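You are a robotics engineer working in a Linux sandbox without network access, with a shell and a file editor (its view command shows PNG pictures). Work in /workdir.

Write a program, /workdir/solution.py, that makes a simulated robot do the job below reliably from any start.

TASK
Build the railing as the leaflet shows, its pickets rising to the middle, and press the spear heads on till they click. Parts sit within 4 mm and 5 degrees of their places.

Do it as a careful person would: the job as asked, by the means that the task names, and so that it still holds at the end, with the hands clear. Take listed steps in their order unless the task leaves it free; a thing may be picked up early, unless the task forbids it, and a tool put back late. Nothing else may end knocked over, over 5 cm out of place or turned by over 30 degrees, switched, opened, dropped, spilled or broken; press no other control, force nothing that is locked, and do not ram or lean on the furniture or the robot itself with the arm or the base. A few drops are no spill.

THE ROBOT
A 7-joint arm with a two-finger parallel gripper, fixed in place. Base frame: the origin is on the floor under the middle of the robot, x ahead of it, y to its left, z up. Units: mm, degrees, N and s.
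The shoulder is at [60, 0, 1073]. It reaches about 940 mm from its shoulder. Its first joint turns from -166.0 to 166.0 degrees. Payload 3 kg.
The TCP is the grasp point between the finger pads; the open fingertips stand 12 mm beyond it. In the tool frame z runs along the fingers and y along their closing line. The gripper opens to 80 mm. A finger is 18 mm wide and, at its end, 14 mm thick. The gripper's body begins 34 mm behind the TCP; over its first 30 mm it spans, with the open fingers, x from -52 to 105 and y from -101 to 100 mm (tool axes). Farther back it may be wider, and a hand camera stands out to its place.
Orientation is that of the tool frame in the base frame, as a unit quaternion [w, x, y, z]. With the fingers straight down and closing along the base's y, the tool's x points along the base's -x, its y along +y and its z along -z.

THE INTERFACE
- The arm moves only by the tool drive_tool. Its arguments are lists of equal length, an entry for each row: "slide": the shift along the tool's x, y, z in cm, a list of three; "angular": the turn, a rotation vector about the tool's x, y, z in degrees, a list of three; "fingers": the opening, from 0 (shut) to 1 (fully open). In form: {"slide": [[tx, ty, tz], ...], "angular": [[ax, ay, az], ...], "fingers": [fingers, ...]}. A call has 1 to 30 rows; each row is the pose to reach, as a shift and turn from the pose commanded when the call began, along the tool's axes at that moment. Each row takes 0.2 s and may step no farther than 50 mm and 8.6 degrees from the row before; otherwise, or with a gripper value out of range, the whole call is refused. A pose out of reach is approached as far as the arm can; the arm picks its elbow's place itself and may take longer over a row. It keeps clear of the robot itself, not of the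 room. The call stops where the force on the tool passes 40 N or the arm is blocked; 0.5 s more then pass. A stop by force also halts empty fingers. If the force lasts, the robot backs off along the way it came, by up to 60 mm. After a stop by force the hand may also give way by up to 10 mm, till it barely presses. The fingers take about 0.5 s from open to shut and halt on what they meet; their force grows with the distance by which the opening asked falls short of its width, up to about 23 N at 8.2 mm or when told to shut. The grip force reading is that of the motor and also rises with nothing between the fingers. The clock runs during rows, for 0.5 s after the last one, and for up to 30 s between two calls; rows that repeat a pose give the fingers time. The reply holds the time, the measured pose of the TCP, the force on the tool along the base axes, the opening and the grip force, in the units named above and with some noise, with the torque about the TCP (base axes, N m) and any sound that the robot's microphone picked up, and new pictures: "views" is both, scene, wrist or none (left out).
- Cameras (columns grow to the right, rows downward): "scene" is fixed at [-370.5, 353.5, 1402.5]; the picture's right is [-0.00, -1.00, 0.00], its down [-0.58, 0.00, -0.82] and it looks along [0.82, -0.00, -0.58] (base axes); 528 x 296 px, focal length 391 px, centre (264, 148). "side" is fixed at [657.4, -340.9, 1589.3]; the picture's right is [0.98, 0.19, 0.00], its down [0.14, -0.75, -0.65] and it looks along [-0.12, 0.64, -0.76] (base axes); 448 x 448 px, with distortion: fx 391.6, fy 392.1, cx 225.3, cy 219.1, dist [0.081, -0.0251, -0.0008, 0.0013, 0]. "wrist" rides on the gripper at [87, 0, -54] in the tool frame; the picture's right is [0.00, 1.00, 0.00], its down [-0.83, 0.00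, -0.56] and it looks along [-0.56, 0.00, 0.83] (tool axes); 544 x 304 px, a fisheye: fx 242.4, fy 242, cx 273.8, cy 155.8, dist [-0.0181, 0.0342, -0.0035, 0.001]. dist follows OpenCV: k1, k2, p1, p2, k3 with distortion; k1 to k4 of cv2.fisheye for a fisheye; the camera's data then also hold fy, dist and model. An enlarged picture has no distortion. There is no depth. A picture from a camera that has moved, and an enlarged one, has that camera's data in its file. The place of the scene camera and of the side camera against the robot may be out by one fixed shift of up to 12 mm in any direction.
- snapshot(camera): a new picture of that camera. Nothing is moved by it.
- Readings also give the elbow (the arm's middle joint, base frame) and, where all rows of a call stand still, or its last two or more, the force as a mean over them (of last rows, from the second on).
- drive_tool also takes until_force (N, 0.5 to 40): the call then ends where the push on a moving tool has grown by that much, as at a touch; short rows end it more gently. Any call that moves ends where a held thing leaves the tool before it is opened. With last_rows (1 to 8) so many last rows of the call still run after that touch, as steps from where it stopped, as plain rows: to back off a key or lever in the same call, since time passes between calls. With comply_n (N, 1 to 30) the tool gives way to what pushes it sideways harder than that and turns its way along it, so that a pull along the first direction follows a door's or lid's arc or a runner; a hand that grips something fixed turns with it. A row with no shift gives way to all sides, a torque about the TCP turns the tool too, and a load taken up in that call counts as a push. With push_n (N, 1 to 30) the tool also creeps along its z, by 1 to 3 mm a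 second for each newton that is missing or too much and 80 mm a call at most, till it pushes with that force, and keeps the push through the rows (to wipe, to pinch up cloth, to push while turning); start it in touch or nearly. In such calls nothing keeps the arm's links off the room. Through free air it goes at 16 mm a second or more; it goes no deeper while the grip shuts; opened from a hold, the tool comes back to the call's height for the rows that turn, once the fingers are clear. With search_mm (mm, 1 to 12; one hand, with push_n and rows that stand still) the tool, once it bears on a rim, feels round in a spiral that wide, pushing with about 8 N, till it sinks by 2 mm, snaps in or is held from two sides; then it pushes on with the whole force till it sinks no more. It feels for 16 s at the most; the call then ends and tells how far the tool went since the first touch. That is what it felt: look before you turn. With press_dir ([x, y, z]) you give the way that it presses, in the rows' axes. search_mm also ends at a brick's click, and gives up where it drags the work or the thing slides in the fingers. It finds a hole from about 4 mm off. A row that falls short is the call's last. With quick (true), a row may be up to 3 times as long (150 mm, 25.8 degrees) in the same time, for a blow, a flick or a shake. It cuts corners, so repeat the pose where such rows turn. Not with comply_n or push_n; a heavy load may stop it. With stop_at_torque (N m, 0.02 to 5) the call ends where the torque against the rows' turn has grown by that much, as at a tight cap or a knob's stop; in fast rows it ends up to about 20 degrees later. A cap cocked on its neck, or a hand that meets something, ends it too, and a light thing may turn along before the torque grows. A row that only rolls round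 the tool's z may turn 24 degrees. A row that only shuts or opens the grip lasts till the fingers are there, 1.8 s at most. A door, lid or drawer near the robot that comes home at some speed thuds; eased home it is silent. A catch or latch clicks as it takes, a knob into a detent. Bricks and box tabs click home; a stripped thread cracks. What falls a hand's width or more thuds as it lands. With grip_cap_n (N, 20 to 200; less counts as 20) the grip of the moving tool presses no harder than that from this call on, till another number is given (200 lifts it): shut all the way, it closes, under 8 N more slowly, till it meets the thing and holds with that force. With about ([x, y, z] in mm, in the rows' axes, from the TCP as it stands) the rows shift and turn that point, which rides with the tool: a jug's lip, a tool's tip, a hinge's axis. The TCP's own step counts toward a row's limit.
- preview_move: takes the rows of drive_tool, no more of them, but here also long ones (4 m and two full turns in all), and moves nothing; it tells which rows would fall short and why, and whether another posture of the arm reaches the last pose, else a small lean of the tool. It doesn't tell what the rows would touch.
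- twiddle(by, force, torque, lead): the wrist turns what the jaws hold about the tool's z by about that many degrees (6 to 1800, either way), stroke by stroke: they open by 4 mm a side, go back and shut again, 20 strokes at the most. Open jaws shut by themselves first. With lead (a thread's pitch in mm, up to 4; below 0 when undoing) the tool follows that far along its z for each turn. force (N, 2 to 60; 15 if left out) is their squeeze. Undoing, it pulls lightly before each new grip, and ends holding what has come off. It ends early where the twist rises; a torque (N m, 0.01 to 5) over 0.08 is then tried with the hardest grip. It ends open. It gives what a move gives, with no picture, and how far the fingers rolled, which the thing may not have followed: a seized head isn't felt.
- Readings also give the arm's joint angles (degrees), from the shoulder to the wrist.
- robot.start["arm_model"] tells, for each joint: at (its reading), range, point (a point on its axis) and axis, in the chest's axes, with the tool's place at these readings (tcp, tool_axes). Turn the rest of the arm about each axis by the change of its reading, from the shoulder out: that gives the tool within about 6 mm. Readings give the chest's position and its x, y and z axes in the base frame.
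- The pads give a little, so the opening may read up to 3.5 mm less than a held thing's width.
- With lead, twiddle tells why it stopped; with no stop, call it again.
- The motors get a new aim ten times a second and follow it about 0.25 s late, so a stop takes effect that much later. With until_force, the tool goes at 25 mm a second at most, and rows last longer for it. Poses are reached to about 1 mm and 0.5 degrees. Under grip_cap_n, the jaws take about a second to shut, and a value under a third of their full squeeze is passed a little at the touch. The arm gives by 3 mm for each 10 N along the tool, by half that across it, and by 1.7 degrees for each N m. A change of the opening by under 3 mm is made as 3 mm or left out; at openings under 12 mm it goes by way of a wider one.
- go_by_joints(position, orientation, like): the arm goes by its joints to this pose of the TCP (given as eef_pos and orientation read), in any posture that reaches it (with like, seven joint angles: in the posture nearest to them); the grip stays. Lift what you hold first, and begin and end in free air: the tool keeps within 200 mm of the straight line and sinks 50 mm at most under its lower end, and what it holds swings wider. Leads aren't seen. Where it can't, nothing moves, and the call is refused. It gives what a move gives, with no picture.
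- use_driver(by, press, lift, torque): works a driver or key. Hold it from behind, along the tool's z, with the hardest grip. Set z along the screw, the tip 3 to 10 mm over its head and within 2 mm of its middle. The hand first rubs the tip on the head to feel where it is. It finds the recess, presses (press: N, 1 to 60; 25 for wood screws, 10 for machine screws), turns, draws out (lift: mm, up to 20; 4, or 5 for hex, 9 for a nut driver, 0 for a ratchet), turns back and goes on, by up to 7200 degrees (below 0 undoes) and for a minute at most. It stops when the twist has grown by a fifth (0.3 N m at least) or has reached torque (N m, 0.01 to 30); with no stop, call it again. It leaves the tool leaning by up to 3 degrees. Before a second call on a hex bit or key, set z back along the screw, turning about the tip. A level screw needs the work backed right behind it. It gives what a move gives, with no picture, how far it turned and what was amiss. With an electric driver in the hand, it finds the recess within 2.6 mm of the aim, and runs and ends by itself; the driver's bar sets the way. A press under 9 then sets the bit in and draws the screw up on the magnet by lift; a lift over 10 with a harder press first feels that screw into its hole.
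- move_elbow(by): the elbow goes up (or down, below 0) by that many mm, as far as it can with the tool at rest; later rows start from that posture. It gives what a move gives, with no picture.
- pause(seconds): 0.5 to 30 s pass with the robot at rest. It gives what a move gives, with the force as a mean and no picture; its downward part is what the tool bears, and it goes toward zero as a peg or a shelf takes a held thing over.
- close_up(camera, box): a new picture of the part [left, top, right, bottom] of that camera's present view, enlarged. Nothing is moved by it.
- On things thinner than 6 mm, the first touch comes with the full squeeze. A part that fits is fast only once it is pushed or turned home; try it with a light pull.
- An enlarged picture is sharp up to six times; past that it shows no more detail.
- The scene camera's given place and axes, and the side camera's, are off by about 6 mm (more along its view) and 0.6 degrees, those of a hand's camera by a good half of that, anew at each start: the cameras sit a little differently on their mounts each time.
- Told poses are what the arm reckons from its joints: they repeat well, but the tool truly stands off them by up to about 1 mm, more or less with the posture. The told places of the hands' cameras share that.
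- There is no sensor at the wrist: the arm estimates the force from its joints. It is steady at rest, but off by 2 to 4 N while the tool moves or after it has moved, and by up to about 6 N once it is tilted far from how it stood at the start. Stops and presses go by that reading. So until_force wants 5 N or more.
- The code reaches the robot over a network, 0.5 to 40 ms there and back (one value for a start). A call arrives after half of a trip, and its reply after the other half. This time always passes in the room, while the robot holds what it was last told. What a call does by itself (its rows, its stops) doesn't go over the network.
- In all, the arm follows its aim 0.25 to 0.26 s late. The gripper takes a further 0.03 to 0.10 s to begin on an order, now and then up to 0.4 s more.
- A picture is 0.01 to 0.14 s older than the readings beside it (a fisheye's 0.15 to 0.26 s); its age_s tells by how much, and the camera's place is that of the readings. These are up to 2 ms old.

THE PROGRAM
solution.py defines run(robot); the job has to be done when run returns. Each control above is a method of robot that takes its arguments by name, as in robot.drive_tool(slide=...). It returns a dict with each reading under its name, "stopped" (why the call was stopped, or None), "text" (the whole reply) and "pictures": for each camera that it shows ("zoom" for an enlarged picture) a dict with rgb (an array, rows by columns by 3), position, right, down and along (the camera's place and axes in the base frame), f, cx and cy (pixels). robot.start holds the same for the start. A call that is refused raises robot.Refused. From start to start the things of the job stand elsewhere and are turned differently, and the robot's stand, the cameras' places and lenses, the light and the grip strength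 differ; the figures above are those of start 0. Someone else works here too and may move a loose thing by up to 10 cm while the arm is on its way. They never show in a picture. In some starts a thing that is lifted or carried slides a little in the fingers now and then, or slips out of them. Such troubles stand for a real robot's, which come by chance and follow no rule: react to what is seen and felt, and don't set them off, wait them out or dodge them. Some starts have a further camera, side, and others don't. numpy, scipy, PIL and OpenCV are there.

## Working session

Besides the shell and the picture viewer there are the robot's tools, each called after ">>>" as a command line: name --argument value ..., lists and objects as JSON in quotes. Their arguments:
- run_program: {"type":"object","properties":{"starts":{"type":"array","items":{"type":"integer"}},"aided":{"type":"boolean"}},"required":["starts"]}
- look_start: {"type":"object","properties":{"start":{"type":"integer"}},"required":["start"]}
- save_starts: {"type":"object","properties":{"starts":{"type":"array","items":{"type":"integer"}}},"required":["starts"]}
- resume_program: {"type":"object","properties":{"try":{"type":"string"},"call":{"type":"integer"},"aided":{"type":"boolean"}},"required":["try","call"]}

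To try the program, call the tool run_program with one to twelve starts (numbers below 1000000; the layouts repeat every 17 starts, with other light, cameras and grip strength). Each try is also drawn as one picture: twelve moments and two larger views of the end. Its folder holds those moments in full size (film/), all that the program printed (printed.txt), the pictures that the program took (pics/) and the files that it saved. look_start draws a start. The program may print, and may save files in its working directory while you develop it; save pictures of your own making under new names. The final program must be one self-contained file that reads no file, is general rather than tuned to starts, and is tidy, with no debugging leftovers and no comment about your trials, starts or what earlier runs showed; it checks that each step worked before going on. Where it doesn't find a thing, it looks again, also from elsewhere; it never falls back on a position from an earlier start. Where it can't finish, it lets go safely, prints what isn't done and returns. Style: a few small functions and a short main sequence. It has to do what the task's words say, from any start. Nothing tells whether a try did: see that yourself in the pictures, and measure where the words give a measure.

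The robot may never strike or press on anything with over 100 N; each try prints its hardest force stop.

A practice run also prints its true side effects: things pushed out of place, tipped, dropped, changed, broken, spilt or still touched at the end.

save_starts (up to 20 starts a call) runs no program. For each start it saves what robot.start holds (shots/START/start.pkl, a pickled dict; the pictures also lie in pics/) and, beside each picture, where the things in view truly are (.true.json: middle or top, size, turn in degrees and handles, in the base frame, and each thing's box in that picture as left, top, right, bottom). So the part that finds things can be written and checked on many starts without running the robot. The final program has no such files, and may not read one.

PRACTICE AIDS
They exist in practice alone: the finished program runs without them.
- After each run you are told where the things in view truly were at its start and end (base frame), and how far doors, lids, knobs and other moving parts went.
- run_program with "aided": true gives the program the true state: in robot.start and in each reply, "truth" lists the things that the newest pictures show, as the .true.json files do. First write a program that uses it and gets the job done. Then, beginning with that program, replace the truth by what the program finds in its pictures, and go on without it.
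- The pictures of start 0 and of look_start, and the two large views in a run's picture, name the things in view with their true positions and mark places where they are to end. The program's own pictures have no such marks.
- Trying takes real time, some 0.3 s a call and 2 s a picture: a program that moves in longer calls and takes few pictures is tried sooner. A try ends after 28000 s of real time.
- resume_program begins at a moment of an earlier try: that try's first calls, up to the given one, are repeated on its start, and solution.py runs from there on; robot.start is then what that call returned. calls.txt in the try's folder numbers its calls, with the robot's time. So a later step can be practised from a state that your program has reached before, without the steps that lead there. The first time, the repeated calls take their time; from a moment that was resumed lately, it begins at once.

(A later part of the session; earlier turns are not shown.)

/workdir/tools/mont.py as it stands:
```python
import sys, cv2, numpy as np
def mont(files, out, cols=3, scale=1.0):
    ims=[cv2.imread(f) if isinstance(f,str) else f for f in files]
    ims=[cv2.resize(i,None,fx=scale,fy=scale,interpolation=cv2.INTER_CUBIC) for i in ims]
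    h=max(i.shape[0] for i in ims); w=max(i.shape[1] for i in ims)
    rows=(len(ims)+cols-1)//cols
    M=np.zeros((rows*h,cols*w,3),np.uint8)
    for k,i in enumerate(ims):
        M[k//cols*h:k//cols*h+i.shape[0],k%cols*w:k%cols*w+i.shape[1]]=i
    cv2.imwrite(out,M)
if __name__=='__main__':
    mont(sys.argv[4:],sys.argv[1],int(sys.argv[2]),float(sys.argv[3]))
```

```bash
cd /workdir; cat src/35_table.py src/40_chain.py src/45_plan.py
```

```text
# ---------------------------------------------------------------- the table and what is on it

SEEN = 0.4        # a fit better than this is taken for the thing
STOCK = {LEAFLET: 1, STAND: 1, SHORT: 2, MEDIUM: 2, LONG: 1, CHANNEL: 1, FLAT: 1, RING: 4, CRADLES: 1, TRESTLE: 1,
         COLLAR: 3, SPEAR: 5}


class Thing:
    """Something on the table; unpacks as its shape and its pose."""

    def __init__(self, kind, T):
        self.kind, self.T, self.place = kind, T, None

    def __iter__(self):
        return iter((self.kind.shape, self.T))

    @property
    def middle(self):
        return carry(self.T, self.kind.shape.middle)

    @property
    def corners(self):
        return carry(self.T, self.kind.shape.corners)


class Table:
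    """The table top as the views show it round a point near its middle: height, tint and outline."""

    def __init__(self, views, near):
        heights = near[2] + np.arange(-150, 151, 5)
        self.centre = max((np.array([*near[:2], z]) for z in heights), key=lambda at: self.accord(views[:5], at))
        patch = np.concatenate([view.flattened(np.dstack([tints(view.rgb), view.outside([])]), self.centre - (200, 200, 0), 5, 80)
                                for view in views]).reshape(-1, 4)
        self.tint = np.median(patch[patch[:, 3] == 1, :3], 0)
        for view in views:
            view.table_tint = self.tint
        origin, cell, size = self.centre - (1000, 1000, 0), 5, 400
        top = colour_map(views, [view.weighted("table", view.outside([])) for view in views], origin, cell, size) > 0.5
        _, patches, stats, _ = cv2.connectedComponentsWithStats(cv2.morphologyEx(np.uint8(top), cv2.MORPH_OPEN, np.ones((3, 3))))
        middle, sides, angle = cv2.minAreaRect(cv2.findNonZero(np.uint8(patches == 1 + stats[1:, 4].argmax())))
        self.T, self.half = shift(*origin) @ shift(*np.array(middle) * cell) @ spin("z", angle), np.array(sides) * cell / 2

    @staticmethod
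    def accord(views, centre):
        """How well the views agree on what lies in the level plane through centre."""
        layers = np.array([view.flattened(view.detail, centre - (400, 400, 0), 4, 200) for view in views])
        return np.sum(layers.sum(0) ** 2) / (np.sum(layers ** 2) + 1e-6)

    @lru_cache(12)
    def mask(self, view):
        """The pixels of a view that have the table top behind them."""
        rays = np.dstack([(np.dstack(np.meshgrid(*map(np.arange, view.size))) - view.centre) / view.f, np.ones(view.size[::-1])])
        rays = rays @ view.eye[:3, :3].T
        reach = (self.centre[2] - view.eye[2, 3]) / np.minimum(rays[..., 2:], -1e-3)
        return np.float32(self.inset(view.eye[:3, 3] + reach * rays) > 0)

    def inset(self, points):
        """How far within the table's outline the points lie."""
        return np.min(self.half - abs(carry(inverse(self.T), points)[..., :2]), -1)


def lens_by_pads(views):
    """The camera's pose in the tool's axes, shifted so that it sees the finger pads where they are."""
    pairs = [(view, *pad_edges(view.opening)) for view in views]
    shifts = np.array(list(itertools.product(np.arange(-14, 15.0), repeat=3)))
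    score = sum(view.match(view.tool, points, ways, shifts @ view.tool[:3, :3].T) for view, points, ways in pairs)
    seen = inverse(LENS) @ shift(*shifts[score.argmax()])
    x, _ = settle(pairs, lambda x: [seen @ shift(*x)] * len(pairs), (2, 2, 2), (1, 0.7, 0.5, 0.3, 0.3))
    return inverse(seen @ shift(*x))


def lens_by_rail(views, lens, T):
    """The camera's pose, turned so that the views agree on the bottom rail near T; that rail; how well they do."""
    pairs = shown_edges(views, BASE.shape, T, [])
    tools = np.array([inverse(view.tool) @ T for view, _, _ in pairs])
    x, support = settle(pairs, lambda x: inverse(lens) @ nudge(x[:6]) @ tools @ nudge((*x[6:9], 0, 0, x[9])),
                        (0.03, 0.03, 0.03, 0.5, 0.5, 0.5, 20, 20, 20, 5), (10, 8, 6, 4, 3, 2, 1.5, 1, 1, 0.7, 0.7, 0.5))
    return inverse(nudge(x[:6])) @ lens, T @ nudge((*x[6:9], 0, 0, x[9])), support


def clash(kind, T, things):
    """Whether a thing at T would stand where one of the things is."""
    core = carry(T, kind.shape.core[:200])
    return any(np.mean(shape.gap(carry(inverse(U), core)) < 0) > 0.15 for shape, U in things)


def guesses(views, table, kind, rests, things):
    """Rough poses, best first, of things of a kind that rest on the table."""
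    masked = [thing for thing in things if kind.colour in (thing.kind.colour, "wood") or thing.kind is LEAFLET
              or (kind.colour, thing.kind.colour) == ("brass", "wood")]
    masks = [view.outside(masked) * table.mask(view) for view in views]
    spots = [entry for rest in rests for entry in spot(views, masks, kind, rest, table.centre, 650)]
    return [T for _, T in sorted(spots, key=lambda entry: -entry[0]) if table.inset(level(T, kind)[:3, 3]) > 0]


def measure(views, kind, T, things, play, lengthwise=0.0):
    """The pose of a thing that rests within play of T, or further along its length, and how well it fits."""
    seeing = [view for view in views if view.holds(view.pixels(T, kind.shape.middle), -50)]
    turn = 45 if kind is COLLAR else min(15.0, np.degrees(2 * play / length(kind.shape.high - kind.shape.middle)))
    return search(seeing, kind, T, level(T, kind), np.array([max(play, lengthwise), play, 0.3, 0.1, 0.1, turn]), things)


def both_ways(kind, T):
    """A pose on the table and, for a thing with two unlike ends, the same turned end for end."""
    frame = level(T, kind)
    return [T, frame @ spin("z", 180) @ inverse(frame) @ T][:1 + (kind in POINTED)]


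def least_support(kind):
    return 0.25 if kind.colour in ("wood", "paper") else SEEN


def find(views, table, kind, rests, things, count):
    """Up to count things of a kind that rest on the table, apart from the things."""
    fits, tried, solid = [], 0, [thing for thing in things if thing.kind.colour != "wood"]
    for T in guesses(views, table, kind, rests, things):
        sure = [(kind.shape, U) for U, support in fits if support > 0.6]
        if tried < 2 * count + 2 and len(sure) < count and not clash(kind, T, solid + sure):
            tried += 1
            for U in both_ways(kind, T):
                if kind is not LEAFLET or U[:2, 1] @ (U - views[0].eye)[:2, 3] > 0:        # the leaflet faces the robot
                    fits.append(measure(views, kind, U, things, max(6.0, 4 * kind.shape.step), min(50, kind.shape.high[0] / 1.5)))
    found = []
    for T, support in sorted(fits, key=lambda entry: -entry[1]):
        if support > least_support(kind) and len(found) < count and not clash(kind, T, solid + found):
            found.append(Thing(kind, T))
    log('find', kind.name, len(found), np.array([support for _, support in fits]))  #DEV
    return found


def pickets_in(stand, views, things):
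    """The missing pickets that are in their stand, with the lengths that go best with the tips shown."""
    missing = [kind for kind in PICKETS for _ in range(STOCK[kind] - sum(thing.kind is kind for thing in things))]
    slots = [stand.T @ shift(x, 0, 5) for x in SLOTS]
    fits = [fit(views, SHORT, T, T, (2, 2, 0.3, 0.5, 0.5, 1), things, 3) for T in slots
            if not clash(SHORT, T, [thing for thing in things if thing is not stand])]
    poses = [T for T, support in sorted(fits, key=lambda entry: -entry[1]) if support > SEEN][:len(missing)]
    marks = [np.cumsum([tip_shown(views, kind, T, things) - 0.5 for kind in PICKETS]) for T in poses]
    log('slots', np.array([support for _, support in fits]), np.array(marks))  #DEV
    kinds = max(itertools.permutations(missing, len(poses)),
                key=lambda kinds: sum(mark[PICKETS.index(kind)] for mark, kind in zip(marks, kinds)))
    return [Thing(kind, T) for kind, T in zip(kinds, poses)]


def tip_shown(views, kind, T, things):
    """The share of the edges of a picket's last 19 mm that the views show."""
    shown, count = 0.0, 3
    for view, points, ways in shown_edges(views, kind.shape, T, things):
        tip = points[:, 2] > kind.shape.high[2] - 19
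        if tip.any():
            miss, clear = view.nearest_edge(*view.lines(inverse(view.eye) @ T, points[tip], ways[tip]), 1.5)
            shown, count = shown + clear @ (abs(miss) < 1.5), count + tip.sum()
    return shown / count


def take_stock(views, table, things, fallen):
    """Adds to the things those that are missing and that the views show; if fallen, also in other rests."""
    for kind, count in STOCK.items():
        if kind is PICKETS[0]:
            things += [found for stand in things if stand.kind is STAND for found in pickets_in(stand, views, things)]
        missing = count - sum(thing.kind is kind for thing in things)
        rests = kind.rests[kind in PICKETS:None if fallen else 1]
        if missing > 0 and rests:
            things += find(views, table, kind, rests, things, missing)


def first_sight(views, pad_views, near):
    """The camera's true pose in the hand, the table and the bottom rail, or None without that rail."""
    lens = lens_by_pads(pad_views)
    for view in views:
        view.eye = view.tool @ lens
    table = Table(views, near)
    for T in guesses(views, table, BASE, BASE.rests, [])[:5]:
        T = search(views, BASE, T, level(T, BASE), np.array([14, 6, 14, 0.1, 0.1, 1.5]), [])[0]
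        true_lens, T, support = lens_by_rail(views, lens, T)
        log('rail', [support])  #DEV
        if support > 0.6:
            for view in views:
                view.eye = view.tool @ true_lens
            table.centre[2] = T[2, 3]
            return true_lens, table, Thing(BASE, T)
    return None


# ---------------------------------------------------------------- kinematics

class Chain:
    """The arm's kinematics, for many postures at once."""

    def __init__(self, start):
        model = start["arm_model"]
        chest = pose(np.array(start["chest axes"]).T, start["chest position"])
        self.at = np.array(model["at"])
        self.low, self.high = np.array(model["range"]).T
        self.low[[1, 3]] = -40, 32        # neither leant back nor stretched out
        self.points = carry(chest, model["point"])
        self.axes = np.array(model["axis"]) @ chest[:3, :3].T
        self.axes /= length(self.axes)[:, None]
        self.twists = np.zeros((7, 4, 4))
        self.twists[:, :3, :3] = np.cross(np.eye(3), self.axes[:, None])
        self.twists[:, :3, 3] = np.cross(self.points, self.axes)
        self.tool = chest @ pose(Rotation.from_matrix(np.array(model["tool_axes"]).T).as_matrix(), model["tcp"])
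        self.shoulder = self.points[0]
        elbow, wrist, forearm, side = self.points[3], self.points[4], self.axes[4], self.axes[5]
        balls = ([(3, elbow + s * self.axes[3], 62) for s in (-45, 45)]
                 + [(4, wrist - back * forearm + out * side, radius) for back, out, radius in
                    ((300, 0, 62), (220, 0, 62), (175, 45, 52), (120, 80, 38), (65, 90, 42), (0, 65, 65))]
                 + [(5, wrist, 60)] + [(5, carry(self.tool, (0, 0, z)), 58) for z in (-237, -197)]
                 + [(6, carry(self.tool, (0, 0, -140)), 50), (6, carry(self.tool, (0, -60, -125)), 32)])
        self.ball_links, self.ball_centres, self.ball_radii = map(np.array, zip(*balls))

    def links(self, q):
        """How each link has moved from the model's posture."""
        angles = np.radians(q - self.at)[..., None, None]
        turns = np.eye(4) + np.sin(angles) * self.twists + (1 - np.cos(angles)) * (self.twists @ self.twists)
        return np.stack(list(itertools.accumulate(turns.swapaxes(0, 1), np.matmul)), 1)

    def tools(self, q):
        return self.links(q)[:, -1] @ self.tool

    def balls(self, q):
        """The centres of balls that fill the arm from its elbow to its hand."""
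        links = self.links(q)[:, self.ball_links]
        return np.einsum("njab,jb->nja", links[..., :3, :3], self.ball_centres) + links[..., :3, 3]

    def strain(self, q):
        """The awkwardness of postures (joints near their ends, elbow aside), and its gradient."""
        low, high = np.exp((self.low - q) / 12), np.exp((q - self.high) / 12)
        aside = q * np.array([0, 0, 1, 0, 0.1, 0, 0]) / 90 ** 2 * 0.3
        return (low + high + aside * q).sum(-1), (high - low) / 12 + 2 * aside

    def solve(self, goals, q, rounds=45, ease=1500.0):
        """Postures that reach the goal poses, found from the postures q, and which of them do."""
        q = np.array(q, float)
        for k in range(rounds):
            links = self.links(q)
            tool = links[:, -1] @ self.tool
            axes = np.einsum("njab,jb->nja", links[..., :3, :3], self.axes)
            points = np.einsum("njab,jb->nja", links[..., :3, :3], self.points) + links[..., :3, 3]
            J = np.radians(np.concatenate([np.cross(axes, tool[:, None, :3, 3] - points), 200 * axes], 2))
            turn = Rotation.from_matrix(goals[:, :3, :3] @ tool[:, :3, :3].transpose(0, 2, 1)).as_rotvec()
            miss = np.c_[goals[:, :3, 3] - tool[:, :3, 3], 200 * turn]
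            drift = -self.strain(q)[1] * ease * (k < rounds - 8)
            drift /= np.maximum(1, abs(drift).max(1, keepdims=True) / 4)
            damping = (0.002 + 0.003 * length(miss))[:, None, None] * np.eye(6)
            wanted = miss - np.einsum("nja,nj->na", J, drift)
            step = drift + (J @ np.linalg.solve(J.transpose(0, 2, 1) @ J + damping, wanted[..., None]))[..., 0]
            q = np.clip(q + step / np.maximum(1, abs(step).max(1, keepdims=True) / 20), self.low + 1, self.high - 1)
        return q, length(miss) < 0.5

    def seeds(self, goals):
        """For each goal, postures to search from: the wrist straight, or turned to either side."""
        bearing = heading((goals[:, :3, 3] - self.shoulder).T)
        found = []
        for swing, elbow, twist in ((0, 0, 0), (-20, 25, 100), (20, -25, -100)):
            q = np.tile([0.0, 20, elbow, 110, twist, 50, 0], (len(goals), 1))
            q[:, 0] = bearing + swing
            off = self.tools(q)[:, :3, :3].transpose(0, 2, 1) @ goals[:, :3, :3]
            roll = np.degrees(np.arctan2(off[:, 1, 0] - off[:, 0, 1], off[:, 0, 0] + off[:, 1, 1]))
            middle = (self.low[6] + self.high[6]) / 2
            q[:, 6] = np.clip(middle + wrap(roll - middle), self.low[6] + 10, self.high[6] - 10)
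            found.append(q)
        return np.stack(found, 1)


# ---------------------------------------------------------------- planning

class Room:
    """The space that the table, some things on it, the wall behind it and the cameras' poles leave to the arm."""

    def __init__(self, chain, table, things, poles):
        self.chain, self.table, self.top = chain, table, table.centre[2]
        clouds = [(carry(T, shape.skin), 10 * (shape is LEAFLET.shape)) for shape, T in things]
        clouds += [(np.linspace((*pole[:2], self.top), pole, 40), 70) for pole in poles]
        sides = [table.T @ turn @ shift(table.half[k % 2] + 50) for k, turn in enumerate(QUARTERS)]
        back = max(sides, key=lambda side: side[:3, 0] @ (table.centre - chain.shoulder))
        clouds += [(carry(back, np.mgrid[:1, -700:700:30, :700:30].reshape(3, -1).T), 15)]
        self.points = np.vstack([points for points, _ in clouds])
        self.berths = np.concatenate([np.full(len(points), berth) for points, berth in clouds])
        self.tree, self.cells = KDTree(self.points), {}

    def lift(self, tool, opening, margin=0.0, held=None):
        """How far the hand, and what it holds (shape, pose in the tool), must be raised to be free from there up."""
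        bodies = [(fingers(opening), tool, 1.3), (PALM, tool, 3.0), (FITTINGS, tool, 3.0)]
        cell = tuple(np.round(tool[:2, 3] / 50) * 50)
        if cell not in self.cells:
            around = length(self.points[:, :2] - cell) < 270
            self.cells[cell] = np.float32([*self.points[around].T, self.berths[around]])
        lift = 0.0
        for shape, T, least in bodies + ([(held[0], tool @ held[1], 0.0)] if held else []):
            corners, keep = carry(T, shape.corners), least + margin
            (x0, y0, z0), (x1, y1, _) = (corners.min(0) - keep).tolist(), (corners.max(0) + keep).tolist()
            x, y, z, berth = self.cells[cell]
            near = self.cells[cell][:, (z + berth > z0) & (x + berth > x0) & (x - berth < x1) & (y + berth > y0) & (y - berth < y1)]
            lift = max(lift, self.top - z0)
            if near.size:
                lift = max(lift, shape.lift_over(carry(inverse(T), near[:3].T), T[2, :3], near[3] + keep))
        return lift

    def arm_gap(self, q):
        """How far the arm keeps off everything, its own stand included, in each posture."""
        centres = self.chain.balls(q)
        distance, nearest = self.tree.query(centres, distance_upper_bound=200)
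        distance = np.minimum(distance - np.r_[self.berths, 0][nearest], centres[..., 2] - self.top)
        stand = length(centres[:, -5:, :2] - self.chain.shoulder[:2]).min(1) - 230
        return np.minimum((distance - self.chain.ball_radii).min(1), stand)

    def passable(self, a, b, opening, held):
        q = np.linspace(a, b, 2 + int(abs(b - a) @ (1, 1, 0.7, 0.7, 0.3, 0.4, 0.15) / 1.5))
        return self.arm_gap(q).min() > 2 and all(self.lift(tool, opening, 12, held) == 0 for tool in self.chain.tools(q))

    def raised(self, q):
        """Postures that hold the tool higher and higher, drawn in where it would be out of reach."""
        tool = self.chain.tools(q[None])[0]
        inward = (self.chain.shoulder - tool[:3, 3])[:2]
        goals = np.array([shift(*inward / length(inward) * pull * up, up) @ tool
                          for up in (60, 130, 210, 300, 400) for pull in (0, 0.2, 0.4, 0.7)])
        postures, reached = self.chain.solve(goals, [q] * 20, rounds=20, ease=0)
        return [q] + [row[works.argmax()] for row, works in zip(postures.reshape(5, 4, 7), reached.reshape(5, 4)) if works.any()]

    def route(self, start, end, opening, held):
        """The postures of the lowest free way from start to end, or None."""
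        columns = self.raised(start), self.raised(end)

        @cache
        def free(side, i):
            foot, q = columns[side][0], columns[side][i]
            return i == 0 or self.passable(foot + (q - foot) / 4, q, opening, held)

        for i, j in sorted(np.ndindex(*map(len, columns)), key=sum):
            if free(0, i) and free(1, j) and self.passable(columns[0][i], columns[1][j], opening, held):
                return [columns[0][i]] * (i > 0) + [columns[1][j]] * (j > 0) + [end]
        return None


class Place:
    """Where a thing is taken or left: on the table, or on the bottom rail and then in its axes.

    The thing comes down to it from rise above, and may be let go slack above it.
    """

    def __init__(self, kind, T, rise=0.0, slack=2.0, base=None):
        self.kind, self.own, self.rise, self.slack, self.base = kind, T, rise, slack, base

    @property
    def T(self):
        return self.base.T @ self.own if self.base else self.own


Lane = namedtuple("Lane", "cost place grip hold top q")     # the hand comes down from top above place.T @ hold, in posture q


def lanes(room, place, grips):
    """For each of the grips that can be used at a place, the best way to come down there."""
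    chain, kind, drafts = room.chain, place.kind, []
    for grip in grips:
        for hold in kind.turns @ grip.hold:
            tool = place.T @ hold
            low = room.lift(tool, grip.opening) if tool[2, 2] < 0.2 else np.inf
            if low <= place.slack:
                tight = sum(room.lift(shift(z=low) @ tool, grip.opening, margin) > 2 * margin for margin in (3, 8))
                top = max(place.rise + 45, 65, room.lift(tool, 80, 16, (kind.shape, inverse(hold))))
                drafts.append(Lane(grip.cost + low / 60 + tight / 3, place, grip, hold, top, np.linspace(low, top, 3)))
    if not drafts:
        return {}
    goals = np.array([[shift(z=up) @ place.T @ lane.hold for up in lane.q] for lane in drafts]).repeat(3, 0)
    q, works = chain.solve(goals[:, 0], chain.seeds(goals[::3, 0]).reshape(-1, 7))
    costs = np.where(works, 0.0, np.inf)
    for stop in range(3):
        live = np.isfinite(costs)
        if live.any():
            q[live], works = chain.solve(goals[live, stop], q[live], rounds=12, ease=0)
            gap = room.arm_gap(q[live])
            costs[live] += np.where(works & (gap > 8), chain.strain(q[live])[0] / 3 + 3 / np.maximum(gap, 8), np.inf)
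    found = [lane._replace(cost=lane.cost + costs[3 * i + k], q=q[3 * i + k]) for i, lane in enumerate(drafts) for k in range(3)]
    return {lane.grip: lane for lane in sorted(found, key=lambda lane: -lane.cost) if np.isfinite(lane.cost)}


def halts(room, kind):
    """Places on the table, in easy reach and far from everything, where a thing can be left to be gripped anew."""
    grid = carry(room.table.T, np.mgrid[-800:800:25, -800:800:25, :1].reshape(3, -1).T)
    grid = grid[room.table.inset(grid) > 50] * (1, 1, 0) + (0, 0, room.top)
    effort = abs(length((grid - room.chain.shoulder)[:, :2]) - 560) / 3
    clutter, places = KDTree(thinned(room.points[:, :2], 8)), []
    for rest, turn in itertools.product(kind.halts, QUARTERS):
        T = pose(room.table.T[:3, :3]) @ turn @ shift(*-carry(rest, kind.shape.middle)[:2]) @ rest
        covered = grid[:, None] + thinned(carry(T, kind.shape.skin) * (1, 1, 0), 25)
        space = np.minimum(clutter.query(covered[..., :2])[0], room.table.inset(covered)).min(1)
        merit = np.where(space > 25, np.minimum(space, 110) - effort, -np.inf)
        for _ in range(2):
            if merit.max() > -np.inf:
                places.append(Place(kind, shift(*grid[merit.argmax()]) @ T))
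                merit[length(grid - grid[merit.argmax()]) < 200] = -np.inf
    return places


def by_way_of_halts(room, kind, grips, onward):
    """Adds to the lanes onward (one for each grip) those to halts from which they can be reached."""
    stops = [lanes(room, place, grips) for place in halts(room, kind)]
    onward = dict(onward)
    for stop in stops + stops:
        rest = min((lane.cost + onward[grip].cost for grip, lane in stop.items() if grip in onward), default=np.inf)
        for grip, lane in stop.items():
            if lane.cost + rest + 2 < (onward[grip].cost if grip in onward else np.inf):
                onward[grip] = lane._replace(cost=lane.cost + rest + 2)
    return onward


def viewpoints(room, points, others):
    """Up to three postures, the best first, from which the camera shows most of the points, each from another side."""
    chain, middle = room.chain, (points.min(0) + points.max(0)) / 2
    focus = carry(LENS @ spin("x", 8), (0, 0, 190 + 0.7 * length(np.ptp(points, axis=0))))
    tools = [hand_pose(middle, bearing, tilt) @ shift(*-focus) for bearing in range(0, 360, 20) for tilt in (-15, 10, 25)]
    tools = np.array([tool for tool in tools if room.lift(tool, 80, 20) == 0]).reshape(-1, 4, 4)
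    q, works = chain.solve(tools, chain.seeds(tools)[:, 0])
    eyes = (tools @ LENS)[:, :3, 3]
    sides = (eyes - middle) / length(eyes - middle)[:, None]
    shown = [unhidden(eye, points, others).mean() for eye in eyes]
    merit = np.where(works & (room.arm_gap(q) > 20), shown - abs(sides[:, 2] - 0.65) - chain.strain(q)[0] / 3, -np.inf)
    found = []
    while len(found) < 3 and merit.max(initial=-np.inf) > -np.inf:
        found.append(q[merit.argmax()])
        merit[sides @ sides[merit.argmax()] > 0.8] = -np.inf
    return found


def design(base):
    """The leaflet's steps after the bottom rail, each as the places of its parts."""
    row = [(kind, x, SEAT + kind.shape.high[2]) for kind, x in zip((SHORT, MEDIUM, LONG, MEDIUM, SHORT), HOLES)]
    highest = SEAT + LONG.shape.high[2]
    channel = BEAM + 50        # its underside, on the collars
    ring = channel + 4.7 + 25.5
    flat = ring + 25.5 + 2.5
    return [[Place(kind, shift(x, 0, SEAT), BEAM - SEAT, 2, base) for kind, x, _ in row],
            [Place(COLLAR, shift(x, 0, BEAM + 25), top - BEAM, top - BEAM - 18, base) for _, x, top in row[::2]],
            [Place(CHANNEL, shift(z=channel), highest - channel, 100, base)],
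            [Place(RING, shift(x + PITCH / 2, 0, ring) @ spin("x", 90), max(top, next_top) - ring + 12, 45, base)
             for (_, x, top), (_, _, next_top) in zip(row, row[1:])],
            [Place(FLAT, shift(z=flat), highest - flat + 2.5, 45, base)],
            [Place(SPEAR, shift(x, 0, top - 19), 19, 0, base) for _, x, top in row]]
```

```bash
cd /workdir; cat src/50_arm.py src/55_survey.py src/60_work.py; cat tools/dev.py
```

```text
# ---------------------------------------------------------------- moving and looking

class Arm:
    """The robot, driven by tool poses. T is the pose commanded; the wrist camera's place corrects the readings."""

    def __init__(self, robot):
        self.robot, self.reply, self.chain = robot, robot.start, Chain(robot.start)
        self.lens, self.table_tint, self.bias, self.sounds = LENS, None, np.zeros(3), ""
        self.T, self.opening = self.measured, self.gap

    @property
    def measured(self):
        w, x, y, z = self.reply["orientation"]
        return pose(Rotation.from_quat([x, y, z, w]).as_matrix(), self.reply["eef_pos"] + self.bias)

    @property
    def q(self):
        return np.array(self.reply["joint angles"])

    @property
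    def gap(self):
        return self.reply["finger_gap"]

    def ended(self, reply, T):
        """Takes in the reply to a move towards T, and tells whether the tool got there."""
        self.reply, self.sounds = reply, self.sounds + str(reply.get("heard", ""))
        arrived = not reply["stopped"] and "out of reach" not in reply["text"]
        self.T = T if arrived else self.measured
        note_move(self, T)  #DEV
        return arrived

    def move(self, *poses, opening=None, step=30.0, rests=0, **options):
        """Drives the tool straight through the poses, step mm a row; tells whether it got there."""
        self.opening, path = self.opening if opening is None else opening, []
        for A, B in zip((self.T, *poses), poses):
            way = apart(A, B)
            count = int(max(length(way[:3]) / step, length(way[3:]) / 7)) + 1
            path += [A @ nudge(way * (k + 1) / count) for k in range(count)]
        path += [(self.T, *poses)[-1]] * rests
        for first in range(0, len(path), 30):
            part = path[first:first + 30]
            rows = np.array([apart(self.T, T) for T in part])
            reply = self.robot.drive_tool(slide=(rows[:, :3] / 10).tolist(), angular=rows[:, 3:].tolist(),
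                                          fingers=[min(1.0, self.opening / 80)] * len(rows), views="none", **options)
            if not self.ended(reply, part[-1]):
                return False
        return True

    def fingers(self, opening):
        if opening != self.opening:
            self.move(opening=opening, rests=3)

    def swing(self, q):
        """Goes to the posture q by the joints, in hops that bow little; tells whether the tool got there."""
        way = np.linspace(self.q, q, 9)
        places = self.chain.tools(way)[:, :3, 3]
        bow = places - np.linspace(places[0], places[-1], 9)
        if length(bow).max() > 90 or bow[:, 2].min() < -25:
            return self.swing(way[4]) and self.swing(q)
        T = self.chain.tools(q[None])[0]
        x, y, z, w = Rotation.from_matrix(T[:3, :3]).as_quat()
        reply = self.robot.go_by_joints(position=(T[:3, 3] - self.bias).tolist(), orientation=[w, x, y, z], like=q.tolist())
        return self.ended(reply, T)

    def look(self, points=None):
        """A view at rest, enlarged so far as still shows the points."""
        self.reply, camera = self.robot.pause(seconds=0.5), self.robot.start["pictures"]["wrist"]
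        centre, height = np.array([camera["cx"], camera["cy"]]), camera["rgb"].shape[0]
        low, side = np.array([centre[0] - 0.41 * height, 0]), 0.82 * height
        if points is not None:
            rays = carry(inverse(self.T @ self.lens), points)
            aside = length(rays[:, :2])[:, None] + 1e-6
            pixels = rays[:, :2] / aside * np.arctan2(aside, rays[:, 2:]) * camera["f"]
            pixels = np.clip(pixels, -height / 2, height / 2) + centre
            side = np.clip(np.ptp(pixels, axis=0).max() + 10, 0.35 * height, height)
            low = (pixels.min(0) + pixels.max(0) - side) / 2
            low[1] = np.clip(low[1], 0, height - side)
        picture = self.robot.close_up(camera="wrist", box=[int(v) for v in (*low, *(low + side))])["pictures"]["zoom"]
        view = View(picture, self.gap, self.lens, self.table_tint)
        self.T, self.bias = view.tool, view.tool[:3, 3] - self.reply["eef_pos"]
        note_view(self, view, picture)  #DEV
        return view


def work_point(arm):
    """A point near the middle of the work: where the scene camera looks, at about a table's height."""
    camera = arm.robot.start["pictures"]["scene"]
    eye, along = np.array(camera["position"]), np.array(camera["along"])
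    return eye + along * (arm.chain.shoulder[2] - 330 - eye[2]) / along[2]


def lookouts(arm, turn=0.0):
    """Postures high over the table from which the camera covers it: a near row and a far row."""
    shoulder = arm.chain.shoulder
    ahead = heading(work_point(arm) - shoulder) + turn
    rows = [(420, a, 0, 0) for a in (-36, -18, 0, 18, 36)] + [(640, a, 38, 180) for a in (28, 9, -9, -28)]
    goals = np.array([hand_pose(carry(shift(*shoulder) @ spin("z", ahead + a), (r, 0, 150)), ahead + a, tilt, roll)
                      for r, a, tilt, roll in rows])
    return arm.chain.solve(goals, arm.chain.seeds(goals)[:, 0])[0]


# ---------------------------------------------------------------- the arm among the things

class Trouble(Exception):
    """A step did not work out."""


class Work:
    """The arm at its table, what is known of the things there, and the one that it holds."""

    def __init__(self, robot):
        self.arm, self.table, self.base, self.things = Arm(robot), None, None, []
        self.held, self.hold, self.width = None, None, 0.0        # hold is the tool's pose in the held thing's axes
        self.poles = [picture["position"] for name, picture in robot.start["pictures"].items() if name != "wrist"]
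        ARMS.append(self)  #DEV

    def others(self, thing=None):
        return [other for other in self.things if other not in (thing, self.held)]

    def loose(self, kind):
        return [thing for thing in self.things if thing.kind is kind and not thing.place]

    def room(self, things=None):
        return Room(self.arm.chain, self.table, self.others() if things is None else things, self.poles)

    def lose(self, thing, how):
        self.things.remove(thing)
        self.held = None if thing is self.held else self.held
        raise Trouble(f"a {thing.kind.name} {how}")

    def check_grip(self):
        if self.held and self.arm.gap < self.width / 2:
            self.lose(self.held, "slipped out of the fingers")

    def go(self, q):
        """Takes the arm to a posture: straight up till it is clear, then by a free way."""
        arm, room, opening = self.arm, self.room(), round(self.arm.gap)
        held = (self.held.kind.shape, inverse(self.hold)) if self.held else None
        up = room.lift(arm.T, opening, 13, held)
        if up > 0:
            arm.move(shift(z=up + 1) @ arm.T, step=12, until_force=15)
        way = room.route(arm.q, q, opening, held)
        if way is None:
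            raise Trouble("there is no free way for the arm")
        for posture in way:
            arrived = arm.swing(posture)
            self.check_grip()
            if not arrived:
                raise Trouble("the arm was stopped on its way")

    def views_of(self, things, from_here=True):
        """Yields views of some things: from where the arm stands, then from other sides."""
        corners = np.vstack([thing.corners for thing in things])
        if from_here:
            yield self.arm.look(surround(corners, 14))
        points = np.vstack([carry(T, shape.core[:100]) for shape, T in things])
        for q in viewpoints(self.room(), points, [other for other in self.others() if other not in things]):
            self.go(q)
            yield self.arm.look(surround(corners, 25))

    def follow_base(self, views):
        """Measures the bottom rail anew, and with it all that is built on it; tells whether it was seen."""
        base, hiding = self.base, [thing for thing in self.things if thing is not self.base]
        T, support = fit(views, BASE, base.T, base.T, (1.5, 1.5, 0.5, 0.03, 0.03, 0.4), hiding)
        log('  base', support, apart(base.T, T))  #DEV
        if support > SEEN:
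            for thing in [thing for thing in self.things if thing.place] + [base]:
                thing.T = T @ inverse(base.T) @ thing.T
            self.table.centre[2] = T[2, 3]
        return support > SEEN


def surround(points, margin):
    """The points, and more that lie so far from them."""
    return np.vstack([points + margin * way for way in (*np.eye(3), *-np.eye(3))])


# ---------------------------------------------------------------- looking over the table

def get_bearings(work):
    """Looks the table over from above, sets the camera right by the finger pads and the bottom rail, and takes stock."""
    arm = work.arm
    arm.move(shift(z=arm.chain.shoulder[2] + 150 - arm.T[2, 3]) @ arm.T, opening=80)
    for turn in (0, 9, -9):
        views, pad_views = [arm.look() for q in lookouts(arm, turn) if arm.swing(q)], []
        for opening in (30, 80):
            arm.fingers(opening)
            pad_views.append(arm.look(carry(arm.T, box(-25, 25, -opening / 2 - 25, opening / 2 + 25, -15, 20))))
        found = first_sight(views, pad_views, work_point(arm))
        if found:
            arm.lens, work.table, work.base = found
            arm.table_tint, work.things = work.table.tint, [work.base]
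            take_stock(views, work.table, work.things, fallen=False)
            note_things(work)  #DEV
            return
    raise Trouble("the bottom rail was not found")


def survey(work, turn):
    """Looks the table over again: forgets what is no longer where it was, and finds what is missing."""
    views = []
    if not work.held:
        work.go(work.arm.q)
        work.arm.fingers(80)
    for q in lookouts(work.arm, turn):
        work.go(q)
        views.append(work.arm.look())
    for thing in work.others(work.base):
        if not thing.place and measure(views, thing.kind, thing.T, work.others(thing), 2)[1] < least_support(thing.kind):
            work.things.remove(thing)
    if not work.follow_base(views):
        for found in find(views, work.table, BASE, BASE.rests, work.others(work.base), 1):
            work.base.T = min(found.T @ BASE.turns, key=lambda T: length(apart(work.base.T, T)[3:]))
    take_stock(views, work.table, work.things, fallen=True)
    note_things(work)  #DEV


def locate(work, thing):
    """Measures a resting thing closely; tells whether it lay as it was thought to."""
    kind, was = thing.kind, thing.T
    for count, view in enumerate(work.views_of([thing])):
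        poses = both_ways(kind, thing.T) if thing.T[2, 2] < 0.5 else [thing.T]
        T, support = max((measure([view], kind, T, work.others(thing), 8) for T in poses), key=lambda entry: entry[1])
        log('  locate', kind.name, support, apart(was, T), truly(kind, T))  #DEV
        if support > SEEN:
            thing.T = min(T @ kind.turns, key=lambda T: length(apart(was, T)[3:]))
            return count == 0 and alike(was, thing.T)
    work.lose(thing, "is not where it was")


def alike(A, B):
    off = apart(A, B)
    return length(off[:3]) < 4 and length(off[3:]) < 4


def sits(work, thing, view):
    """Whether the view shows a part in its place."""
    goal = thing.place.T
    T, support = fit([view], thing.kind, goal, level(goal, thing.kind), (2, 2, 2, 2, 2, 2), work.others(thing), 2.5)
    off = apart(level(goal, thing.kind), level(goal, thing.kind) @ inverse(goal) @ T)
    log('  sits', thing.kind.name, support, apart(goal, T), truly(thing.kind, T))  #DEV
    return support > SEEN and length(carry(T, thing.kind.shape.middle) - carry(goal, thing.kind.shape.middle)) < 3.5


def amiss(work, things, from_here):
    """Those of some parts of the railing that no view shows in their places."""
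    for view in work.views_of(things, from_here):
        work.follow_base([view])
        things = [thing for thing in things if not sits(work, thing, view)]
        if not things:
            break
    return things


# ---------------------------------------------------------------- taking and leaving things

def take(work, thing, lane):
    """Comes down the lane on a thing, grips it and lifts it."""
    arm, grip = work.arm, lane.grip
    tool = thing.T @ lane.hold
    tool = shift(z=work.room(work.others(thing)).lift(tool, grip.opening)) @ tool
    above = shift(z=arm.T[2, 3] - tool[2, 3]) @ tool
    arm.move(above, opening=grip.opening, rests=2)
    if not arm.move(tool, until_force=8, step=10) and length(apart(arm.T, tool)[:3]) > 2.5:
        arm.move(above, step=15)
        raise Trouble(f"something was in the way to a {thing.kind.name}")
    arm.fingers(0)
    if abs(arm.gap - grip.width) > min(3.0, grip.width / 2):
        arm.fingers(grip.opening)
        arm.move(above, step=15)
        raise Trouble(f"the fingers missed a {thing.kind.name}")
    work.held, work.hold, work.width = thing, inverse(thing.T) @ arm.T, grip.width
    arm.move(shift(z=lane.place.rise + 10) @ arm.T, step=8)
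    arm.move(above, step=15)
    work.check_grip()


def aim(work, place, views):
    """Adds a view of the held thing over its place; measures how it is held, and where the bottom rail is."""
    arm, thing = work.arm, work.held
    thing.T = arm.T @ inverse(work.hold)
    mouth = carry(place.T, thing.kind.shape.corners) + (0, 0, place.rise)
    views.append(arm.look(surround(np.vstack([thing.corners, mouth, mouth - (0, 0, 30)]), 25)))
    work.check_grip()
    span = np.array([6, 0.3, 6, 0.2, 0.1 if thing.kind is RING else 6, 0.2])
    T, support = search(views[-1:], thing.kind, arm.T @ inverse(work.hold), arm.T, span, work.others())
    log('  held', thing.kind.name, support, apart(work.hold, inverse(T) @ arm.T), truly(thing.kind, T))  #DEV
    if support > SEEN:
        work.hold = inverse(T) @ arm.T
    thing.T = arm.T @ inverse(work.hold)
    if place.base:
        work.follow_base(views[-1:])


def lane_for_held(work, place):
    """The lane by which the thing, held as it is, gets to its place, or else to some place on the table."""
    room, grip = work.room(), Grip(work.hold, work.width)
    found = list(lanes(room, place, [grip]).values())
    found = found or [lane for halt in halts(room, place.kind) for lane in lanes(room, halt, [grip]).values()]
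    if not found:
        raise Trouble(f"a {place.kind.name} is held so that it cannot be put down")
    return min(found, key=lambda lane: lane.cost)


def lower(work, place, aside):
    """Lowers the held thing into its place as far as there is room for the hand; tells whether it went."""
    arm, tool = work.arm, shift(*aside) @ place.T @ work.hold
    low = work.room().lift(place.T @ work.hold, round(work.width) + 11)
    log('  lower', place.kind.name, 'low', low, 'rise', place.rise)  #DEV
    arm.move(shift(z=place.rise + 6) @ tool, rests=1)
    if place.kind is SPEAR and place.base:
        arm.sounds = ""
        arm.move(shift(z=-8) @ tool, step=2, until_force=22)
        return "snap" in arm.sounds
    entered = max(low, place.rise - 8)
    if arm.move(shift(z=entered) @ tool, step=2, until_force=8) and entered > low:
        arm.move(shift(z=low) @ place.T @ work.hold, step=10, until_force=8)
    return arm.T[2, 3] - tool[2, 3] < low + 3


def leave(work, lane):
    """Brings the held thing by the lane to its place, and lets go of it there."""
    arm, thing, views = work.arm, work.held, []
    for _ in range(3):
        work.go(lane.q)
        aim(work, lane.place, views)
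        if alike(work.hold, lane.hold):
            break
        lane = lane_for_held(work, lane.place)
        work.hold = lane.hold
    place = lane.place
    for aside in [(0, 0, 0)] * 2 + [carry(spin("z", 60 * k), (2.5, 0, 0)) for k in (0, 3, 1, 4, 2, 5)]:
        arm.move(shift(z=place.rise + 12) @ place.T @ work.hold, step=15)
        aim(work, place, views)
        went = lower(work, place, aside)
        work.check_grip()
        if went:
            arm.fingers(round(work.width) + 11)
            work.held, thing.T, thing.place = None, place.T, place if place.base else None
            arm.move(shift(z=lane.top) @ place.T @ work.hold, step=20)
            arm.fingers(80)
            return
    raise Trouble(f"a {thing.kind.name} does not go into its place")


def transfer(work, thing, onward):
    """Takes a thing with one of the grips that have a lane onward, and leaves it where that lane ends."""
    for _ in range(3):
        picks = ways_to(work, thing, onward)
        if not picks:
            raise Trouble(f"a {thing.kind.name} cannot be gripped where it is")
        lane = min(picks.values(), key=lambda lane: lane.cost + onward[lane.grip].cost)
        log('transfer', thing.kind.name, 'grip', GRIPS[thing.kind].index(lane.grip), lane.cost, onward[lane.grip].cost, 'tops', lane.top, onward[lane.grip].top, 'goal' if onward[lane.grip].place.base else 'halt', onward[lane.grip].place.own[:3, 3])  #DEV
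        work.go(lane.q)
        if locate(work, thing):
            break
    take(work, thing, lane)
    work.hold = onward[lane.grip].hold @ inverse(lane.hold) @ work.hold
    leave(work, onward[lane.grip])


def ways_to(work, thing, grips, others=None):
    """The lanes by which a resting thing can be taken with these grips."""
    place = Place(thing.kind, thing.T, 30 if thing.kind in PICKETS else 10)
    return lanes(work.room(work.others(thing) if others is None else others), place, grips)


# ---------------------------------------------------------------- building

def choose(work, places):
    """A loose part and the lanes that lead it to one of the places, the far ones first, if need be by way of the table."""
    for place in sorted(places, key=lambda place: -length((place.T[:3, 3] - work.arm.chain.shoulder)[:2])):
        grips, parts = GRIPS[place.kind], work.loose(place.kind)
        onward = lanes(work.room(), place, grips) if parts else {}
        for detour in (False, True) if onward else ():
            onward = by_way_of_halts(work.room(), place.kind, grips, onward) if detour else onward
            costs = {thing: lane.cost + onward[grip].cost for thing in parts for grip, lane in
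                     sorted(ways_to(work, thing, onward).items(), key=lambda entry: -entry[1].cost - onward[entry[0]].cost)}
            if costs:
                return min(costs, key=costs.get), onward
    raise Trouble(f"no {places[0].kind.name} is in sight and within reach")


def shut_in(work, steps):
    """The loose parts that could not be gripped once the railing has grown as far as their step."""
    found, built = [], []
    for places in steps:
        built += [Thing(place.kind, place.T) for place in places]
        for thing in work.loose(places[0].kind) if places[0].kind not in PICKETS else ():
            others = [other for other in work.others(thing) if other.kind not in PICKETS]
            found += [] if ways_to(work, thing, GRIPS[thing.kind], others + built) else [thing]
    return found


def bring_forward(work, thing, steps):
    """Moves a part, if it can be gripped now, to where the finished railing leaves it in reach; tells whether it did."""
    grips = list(ways_to(work, thing, GRIPS[thing.kind]))
    room = work.room(work.others(thing) + [Thing(place.kind, place.T) for places in steps for place in places])
    found = [lane for halt in (halts(room, thing.kind) if grips else ()) for lane in lanes(room, halt, grips).values()]
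    if found:
        transfer(work, thing, {lane.grip: lane for lane in sorted(found, key=lambda lane: -lane.cost)})
    return bool(found)


def open_places(work, places):
    return [place for place in places if not any(thing.place is place for thing in work.things)]


def advance(work, places):
    """Brings one more part towards its place, and checks it there; after the last of a step, checks them all."""
    if work.held:
        thing = work.held
        lane = lane_for_held(work, next(place for place in open_places(work, places) if place.kind is thing.kind))
        work.hold = lane.hold
        leave(work, lane)
    else:
        thing, onward = choose(work, open_places(work, places))
        transfer(work, thing, onward)
    wrong = amiss(work, [thing], True) if thing.place else []
    if not wrong and not open_places(work, places):
        wrong = amiss(work, [thing for thing in work.things if thing.place in places], False)
    if wrong:
        work.lose(wrong[0], "does not sit in its place")


def build(work, steps):
    """Carries out the steps in their order; after a trouble it looks the table over and goes on."""
    early, troubles = shut_in(work, steps), 0
    for places in steps:
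        for _ in range(4 * len(places) + 6):
            if not open_places(work, places):
                break
            try:
                if not work.held:
                    early = [thing for thing in early if thing in work.loose(thing.kind) and not bring_forward(work, thing, steps)]
                advance(work, places)
            except Trouble as trouble:
                troubles += 1
                log('TROUBLE', trouble)  #DEV
                if troubles > 3: raise  #DEV
                if troubles > 12:
                    raise
                survey(work, 9 * (troubles % 3 - 1))
        if open_places(work, places):
            raise Trouble(f"the step with the {places[0].kind.name} would not come right")


def stand_clear(work):
    """Puts down what is still held, and takes the hand well away."""
    if work.held:
        lane = lane_for_held(work, halts(work.room(), work.held.kind)[0])
        work.hold = lane.hold
        leave(work, lane)
    work.go(lookouts(work.arm)[2])


def run(robot):
    robot = Spy(robot)  #DEV
    work, steps = Work(robot), []
    try:
        get_bearings(work)
        steps = design(work.base)
        build(work, steps)
        for thing in amiss(work, [thing for thing in work.things if thing.place], False):
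            print(f"Not confirmed: a {thing.kind.name} was not seen in its place at the end.")
    except (Trouble, robot.Refused) as trouble:
        left = [place.kind.name for places in steps for place in open_places(work, places)]
        print(f"Stopped because {trouble}. Not done: {', '.join(left) or 'the railing'}.")
    if work.table:
        stand_clear(work)
    log('end', work.arm.reply['clock'], time.process_time())  #DEV
import glob,pickle,sys
sys.path.insert(0,'/workdir/tools')
from mont import mont
for _f in sorted(glob.glob('/workdir/src/*.py')): exec(compile(open(_f).read(),_f,'exec'))
np.set_printoptions(precision=2,suppress=True,linewidth=200)
def draw(view,items,others=(),gam=.75,im=None):
    if im is None: im=(255*(view.rgb[...,::-1]/255.)**gam).astype('u1').copy()
    for k,(s,T) in enumerate(items):
        p,w=view.edges_of(s,T,others)
        for u in view.project(carry(inverse(view.eye)@T,p)):
            cv2.circle(im,(int(round(u[0]*16)),int(round(u[1]*16))),8,[(0,255,0),(255,255,0),(255,0,255)][k%3],-1,cv2.LINE_AA,4)
    return im
def load_views(run,idx=None):
    out=[];f=open(run+'/pics.pkl','rb')
    while True:
        try: p,op,lens,tint,clock=pickle.load(f)
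        except EOFError: break
        if idx is None or len(out) in idx:
            p['rgb']=cv2.imdecode(p['rgb'],1); v=View(p,op,lens,tint); v.clock=clock; v.state=p.get('state')
        else: v=None
        out.append(v)
    return out
KINDS={k.name:k for k in [BASE,*STOCK]}
```

```bash
cd /workdir; grep -E "pic |base|sits|held|transfer|TROUBLE" runs/014_start51/log.txt | awk '/pic /{p=$2; next}{print p, $0}' | sed -n 25,90p | cut -c1-170
```

```text
25   held long picket 0.93 [ 1.26 -0.   -0.6  -0.02 -0.24  0.  ] TRUE [-0.1  1.9 -1.2] tilt 0
25   base 0.9 [-0.1  -0.03 -0.21  0.    0.    0.01]
26   base 0.97 [-0.28  0.01  0.14  0.   -0.   -0.03]
26   sits long picket 0.98 [-0.96 -0.34  0.51 -0.    0.31 -0.11] TRUE [ 0.9  1.  -0.5] tilt 0
26 transfer medium picket grip 0 0.04 0.14 tops 75 71 goal [64.  0. 12.]
28   held medium picket 0.95 [-1.35  0.04  0.83 -0.04 -0.53  0.  ] TRUE [ 0.   2.1 -1.1] tilt 0
28   base 0.82 [ 0.35  0.15 -0.11  0.    0.    0.04]
29   held medium picket 0.92 [-0.63  0.    0.17 -0.01 -0.49  0.  ] TRUE [ 0.6  0.8 -0.3] tilt 0
29   base 0.91 [ 0.05 -0.16 -0.02 -0.    0.    0.01]
30   base 0.97 [-0.39  0.2   0.06 -0.   -0.   -0.05]
30   sits medium picket 0.95 [-1.04  0.39  0.64 -0.01  0.41  0.06] TRUE [ 1.2  0.7 -0.5] tilt 0
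31   base 0.91 [ 0.17 -0.87  0.13  0.   -0.   -0.05]
31   sits medium picket 0.76 [-0.3  -0.07  0.3  -0.13  0.29  0.67] TRUE [ 0.5  2.3 -0.7] tilt 0
31   sits short picket 0.9 [-0.72 -0.01  0.25 -0.06  0.49  0.8 ] TRUE [ 0.8  1.8 -0.7] tilt 0
31   sits short picket 0.81 [-0.29  0.11  0.18 -0.03  0.25  0.12] TRUE [ 1.5  2.4 -0.8] tilt 0
31   sits medium picket 0.74 [-0.45  0.27  0.35 -0.12  0.38 -0.01] TRUE [ 1.2  1.8 -0.6] tilt 0
31   sits long picket 0.67 [-0.25 -0.49  0.44 -0.04  0.18 -0.32] TRUE [ 0.9  2.  -0.5] tilt 0
31 transfer collar grip 27 0.18 1.25 tops 65 189.0 goal [-128.    0.   63.]
32 transfer collar grip 27 0.18 1.25 tops 65 189.0 goal [-128.    0.   63.]
34   held collar 0.78 [-0.2   0.01  0.54 -0.02 -0.13  0.01] TRUE [ 1.   1.5 -0.3] tilt 0
34   base 0.91 [-0.32  1.11  0.06  0.   -0.    0.05]
35   held collar 0.78 [-0.   -0.03 -0.   -0.01  0.03  0.01] TRUE [ 0.7  1.3 -1.1] tilt 0
35   base 0.9 [-0.02 -0.32  0.05  0.    0.   -0.02]
36   base 0.83 [-0.09  0.1   0.34 -0.    0.   -0.03]
36   sits collar 0.81 [ 0.22 -0.39  0.79  0.   -0.06  0.03] TRUE [0.4 1.1 0.3] tilt 0
36 transfer collar grip 21 0.4 1.13 tops 65 189.0 goal [128.   0.  63.]
38   held collar 0.91 [-0.9   0.04  0.18  0.   -1.2   0.  ] TRUE [ 0.3  0.5 -0.6] tilt 0
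38   base 0.83 [ 0.85  0.67 -0.04 -0.   -0.    0.26]
39   held collar 0.92 [ 0.    0.01 -0.   -0.   -0.02 -0.  ] TRUE [ 0.4  0.6 -0.9] tilt 1
39   base 0.34 [ 0.69 -0.56 -0.11 -0.   -0.    0.2 ]
40   base 0.28 [-0.36  1.08 -0.05 -0.    0.    0.07]
40   sits collar 0.74 [ 0.25  1.77  0.62 -0.19  0.24 -0.04] TRUE [-0.3  1.3  0.2] tilt 0
40 transfer collar grip 25 0.36 1.94 tops 65 229.0 goal [ 0.  0. 63.]
41 transfer collar grip 25 0.35 1.94 tops 65 229.0 goal [ 0.  0. 63.]
43   held collar 0.73 [ 0.69 -0.09  0.73  0.07  0.02  0.  ] TRUE [ 1.   1.5 -0.9] tilt 1
43   base 0.37 [-0.84 -0.15  0.08 -0.   -0.    0.15]
44   held collar 0.71 [ 0.13  0.02 -0.06  0.04 -0.02  0.  ] TRUE [ 0.8  2.1 -1.3] tilt 0
44   base 0.28 [-0.68 -0.22  0.02 -0.   -0.    0.14]
45   base 0.32 [-0.87 -0.18  0.02 -0.   -0.    0.1 ]
45   sits collar 0.88 [-0.91 -0.53  0.88 -0.81  0.61  0.02] TRUE [0.4 0.6 0.4] tilt 0
46   base 0.29 [-0.26  0.42 -0.08  0.    0.    0.08]
46   sits collar 0.74 [ 0.23 -0.75 -0.24  0.32 -0.48 -0.05] TRUE [-0.3  1.5 -0.7] tilt 0
46   sits collar 0.8 [ 0.   -2.04 -0.21  0.39 -0.5  -0.25] TRUE [ 0.   1.7 -0.6] tilt 0
46   sits collar 0.66 [ 0.22  0.98  0.05 -0.01 -0.63 -0.09] TRUE [ 0.2  1.8 -0.4] tilt 0
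46 transfer channel rail grip 0 0.38 1.68 tops 65 179.0 goal [ 0.  0. 88.]
48   held channel rail 0.65 [-1.43  0.11  1.17 -0.01 -0.26 -0.04] TRUE [ 0.3  1.7 -0.2] tilt 1
48   base 0.88 [-0.18  0.21 -0.02  0.    0.    0.06]
49   held channel rail 0.65 [-0.09 -0.03  0.01 -0.   -0.09 -0.01] TRUE [ 0.4  1.5 -0.9] tilt 1
49   base 0.1 [ 0.09  0.14  0.01 -0.   -0.    0.04]
50   base 0.14 [ 0.14  0.35 -0.01 -0.    0.    0.07]
50   sits channel rail 0.31 [-0.28 -0.44  0.02 -0.16  0.06  0.92] TRUE [0.9 0.7 0.3] tilt 0
51   base 0.16 [-0.53  0.86  0.01 -0.   -0.    0.08]
51   sits channel rail 0.27 [-0.09  0.17 -0.18  0.22 -0.07  0.28] TRUE [0.2 0.3 0.1] tilt 0
52   base 0.16 [-0.41  0.16 -0.03 -0.   -0.   -0.03]
52   sits channel rail 0.3 [-0.37  0.4  -0.25  0.17  0.11  0.45] TRUE [0.3 0.  0. ] tilt 0
53   base 0.23 [ 0.07  0.29  0.03 -0.   -0.    0.14]
53   sits channel rail 0.35 [ 0.68 -0.34 -0.33  0.04 -0.19  0.91] TRUE [ 0.   1.2 -0.1] tilt 0
53 TROUBLE a channel rail does not sit in its place
62   base 0.19 [-0.15  0.46  0.05 -0.    0.   -0.09]
62 TROUBLE no channel rail is in sight and within reach
71   base 0.79 [ 0.12 -0.17 -0.46  0.    0.    0.01]
71 TROUBLE no channel rail is in sight and within reach
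80   base 0.79 [-0.03  0.05 -0.07  0.    0.   -0.  ]
80 TROUBLE no channel rail is in sight and within reach
```

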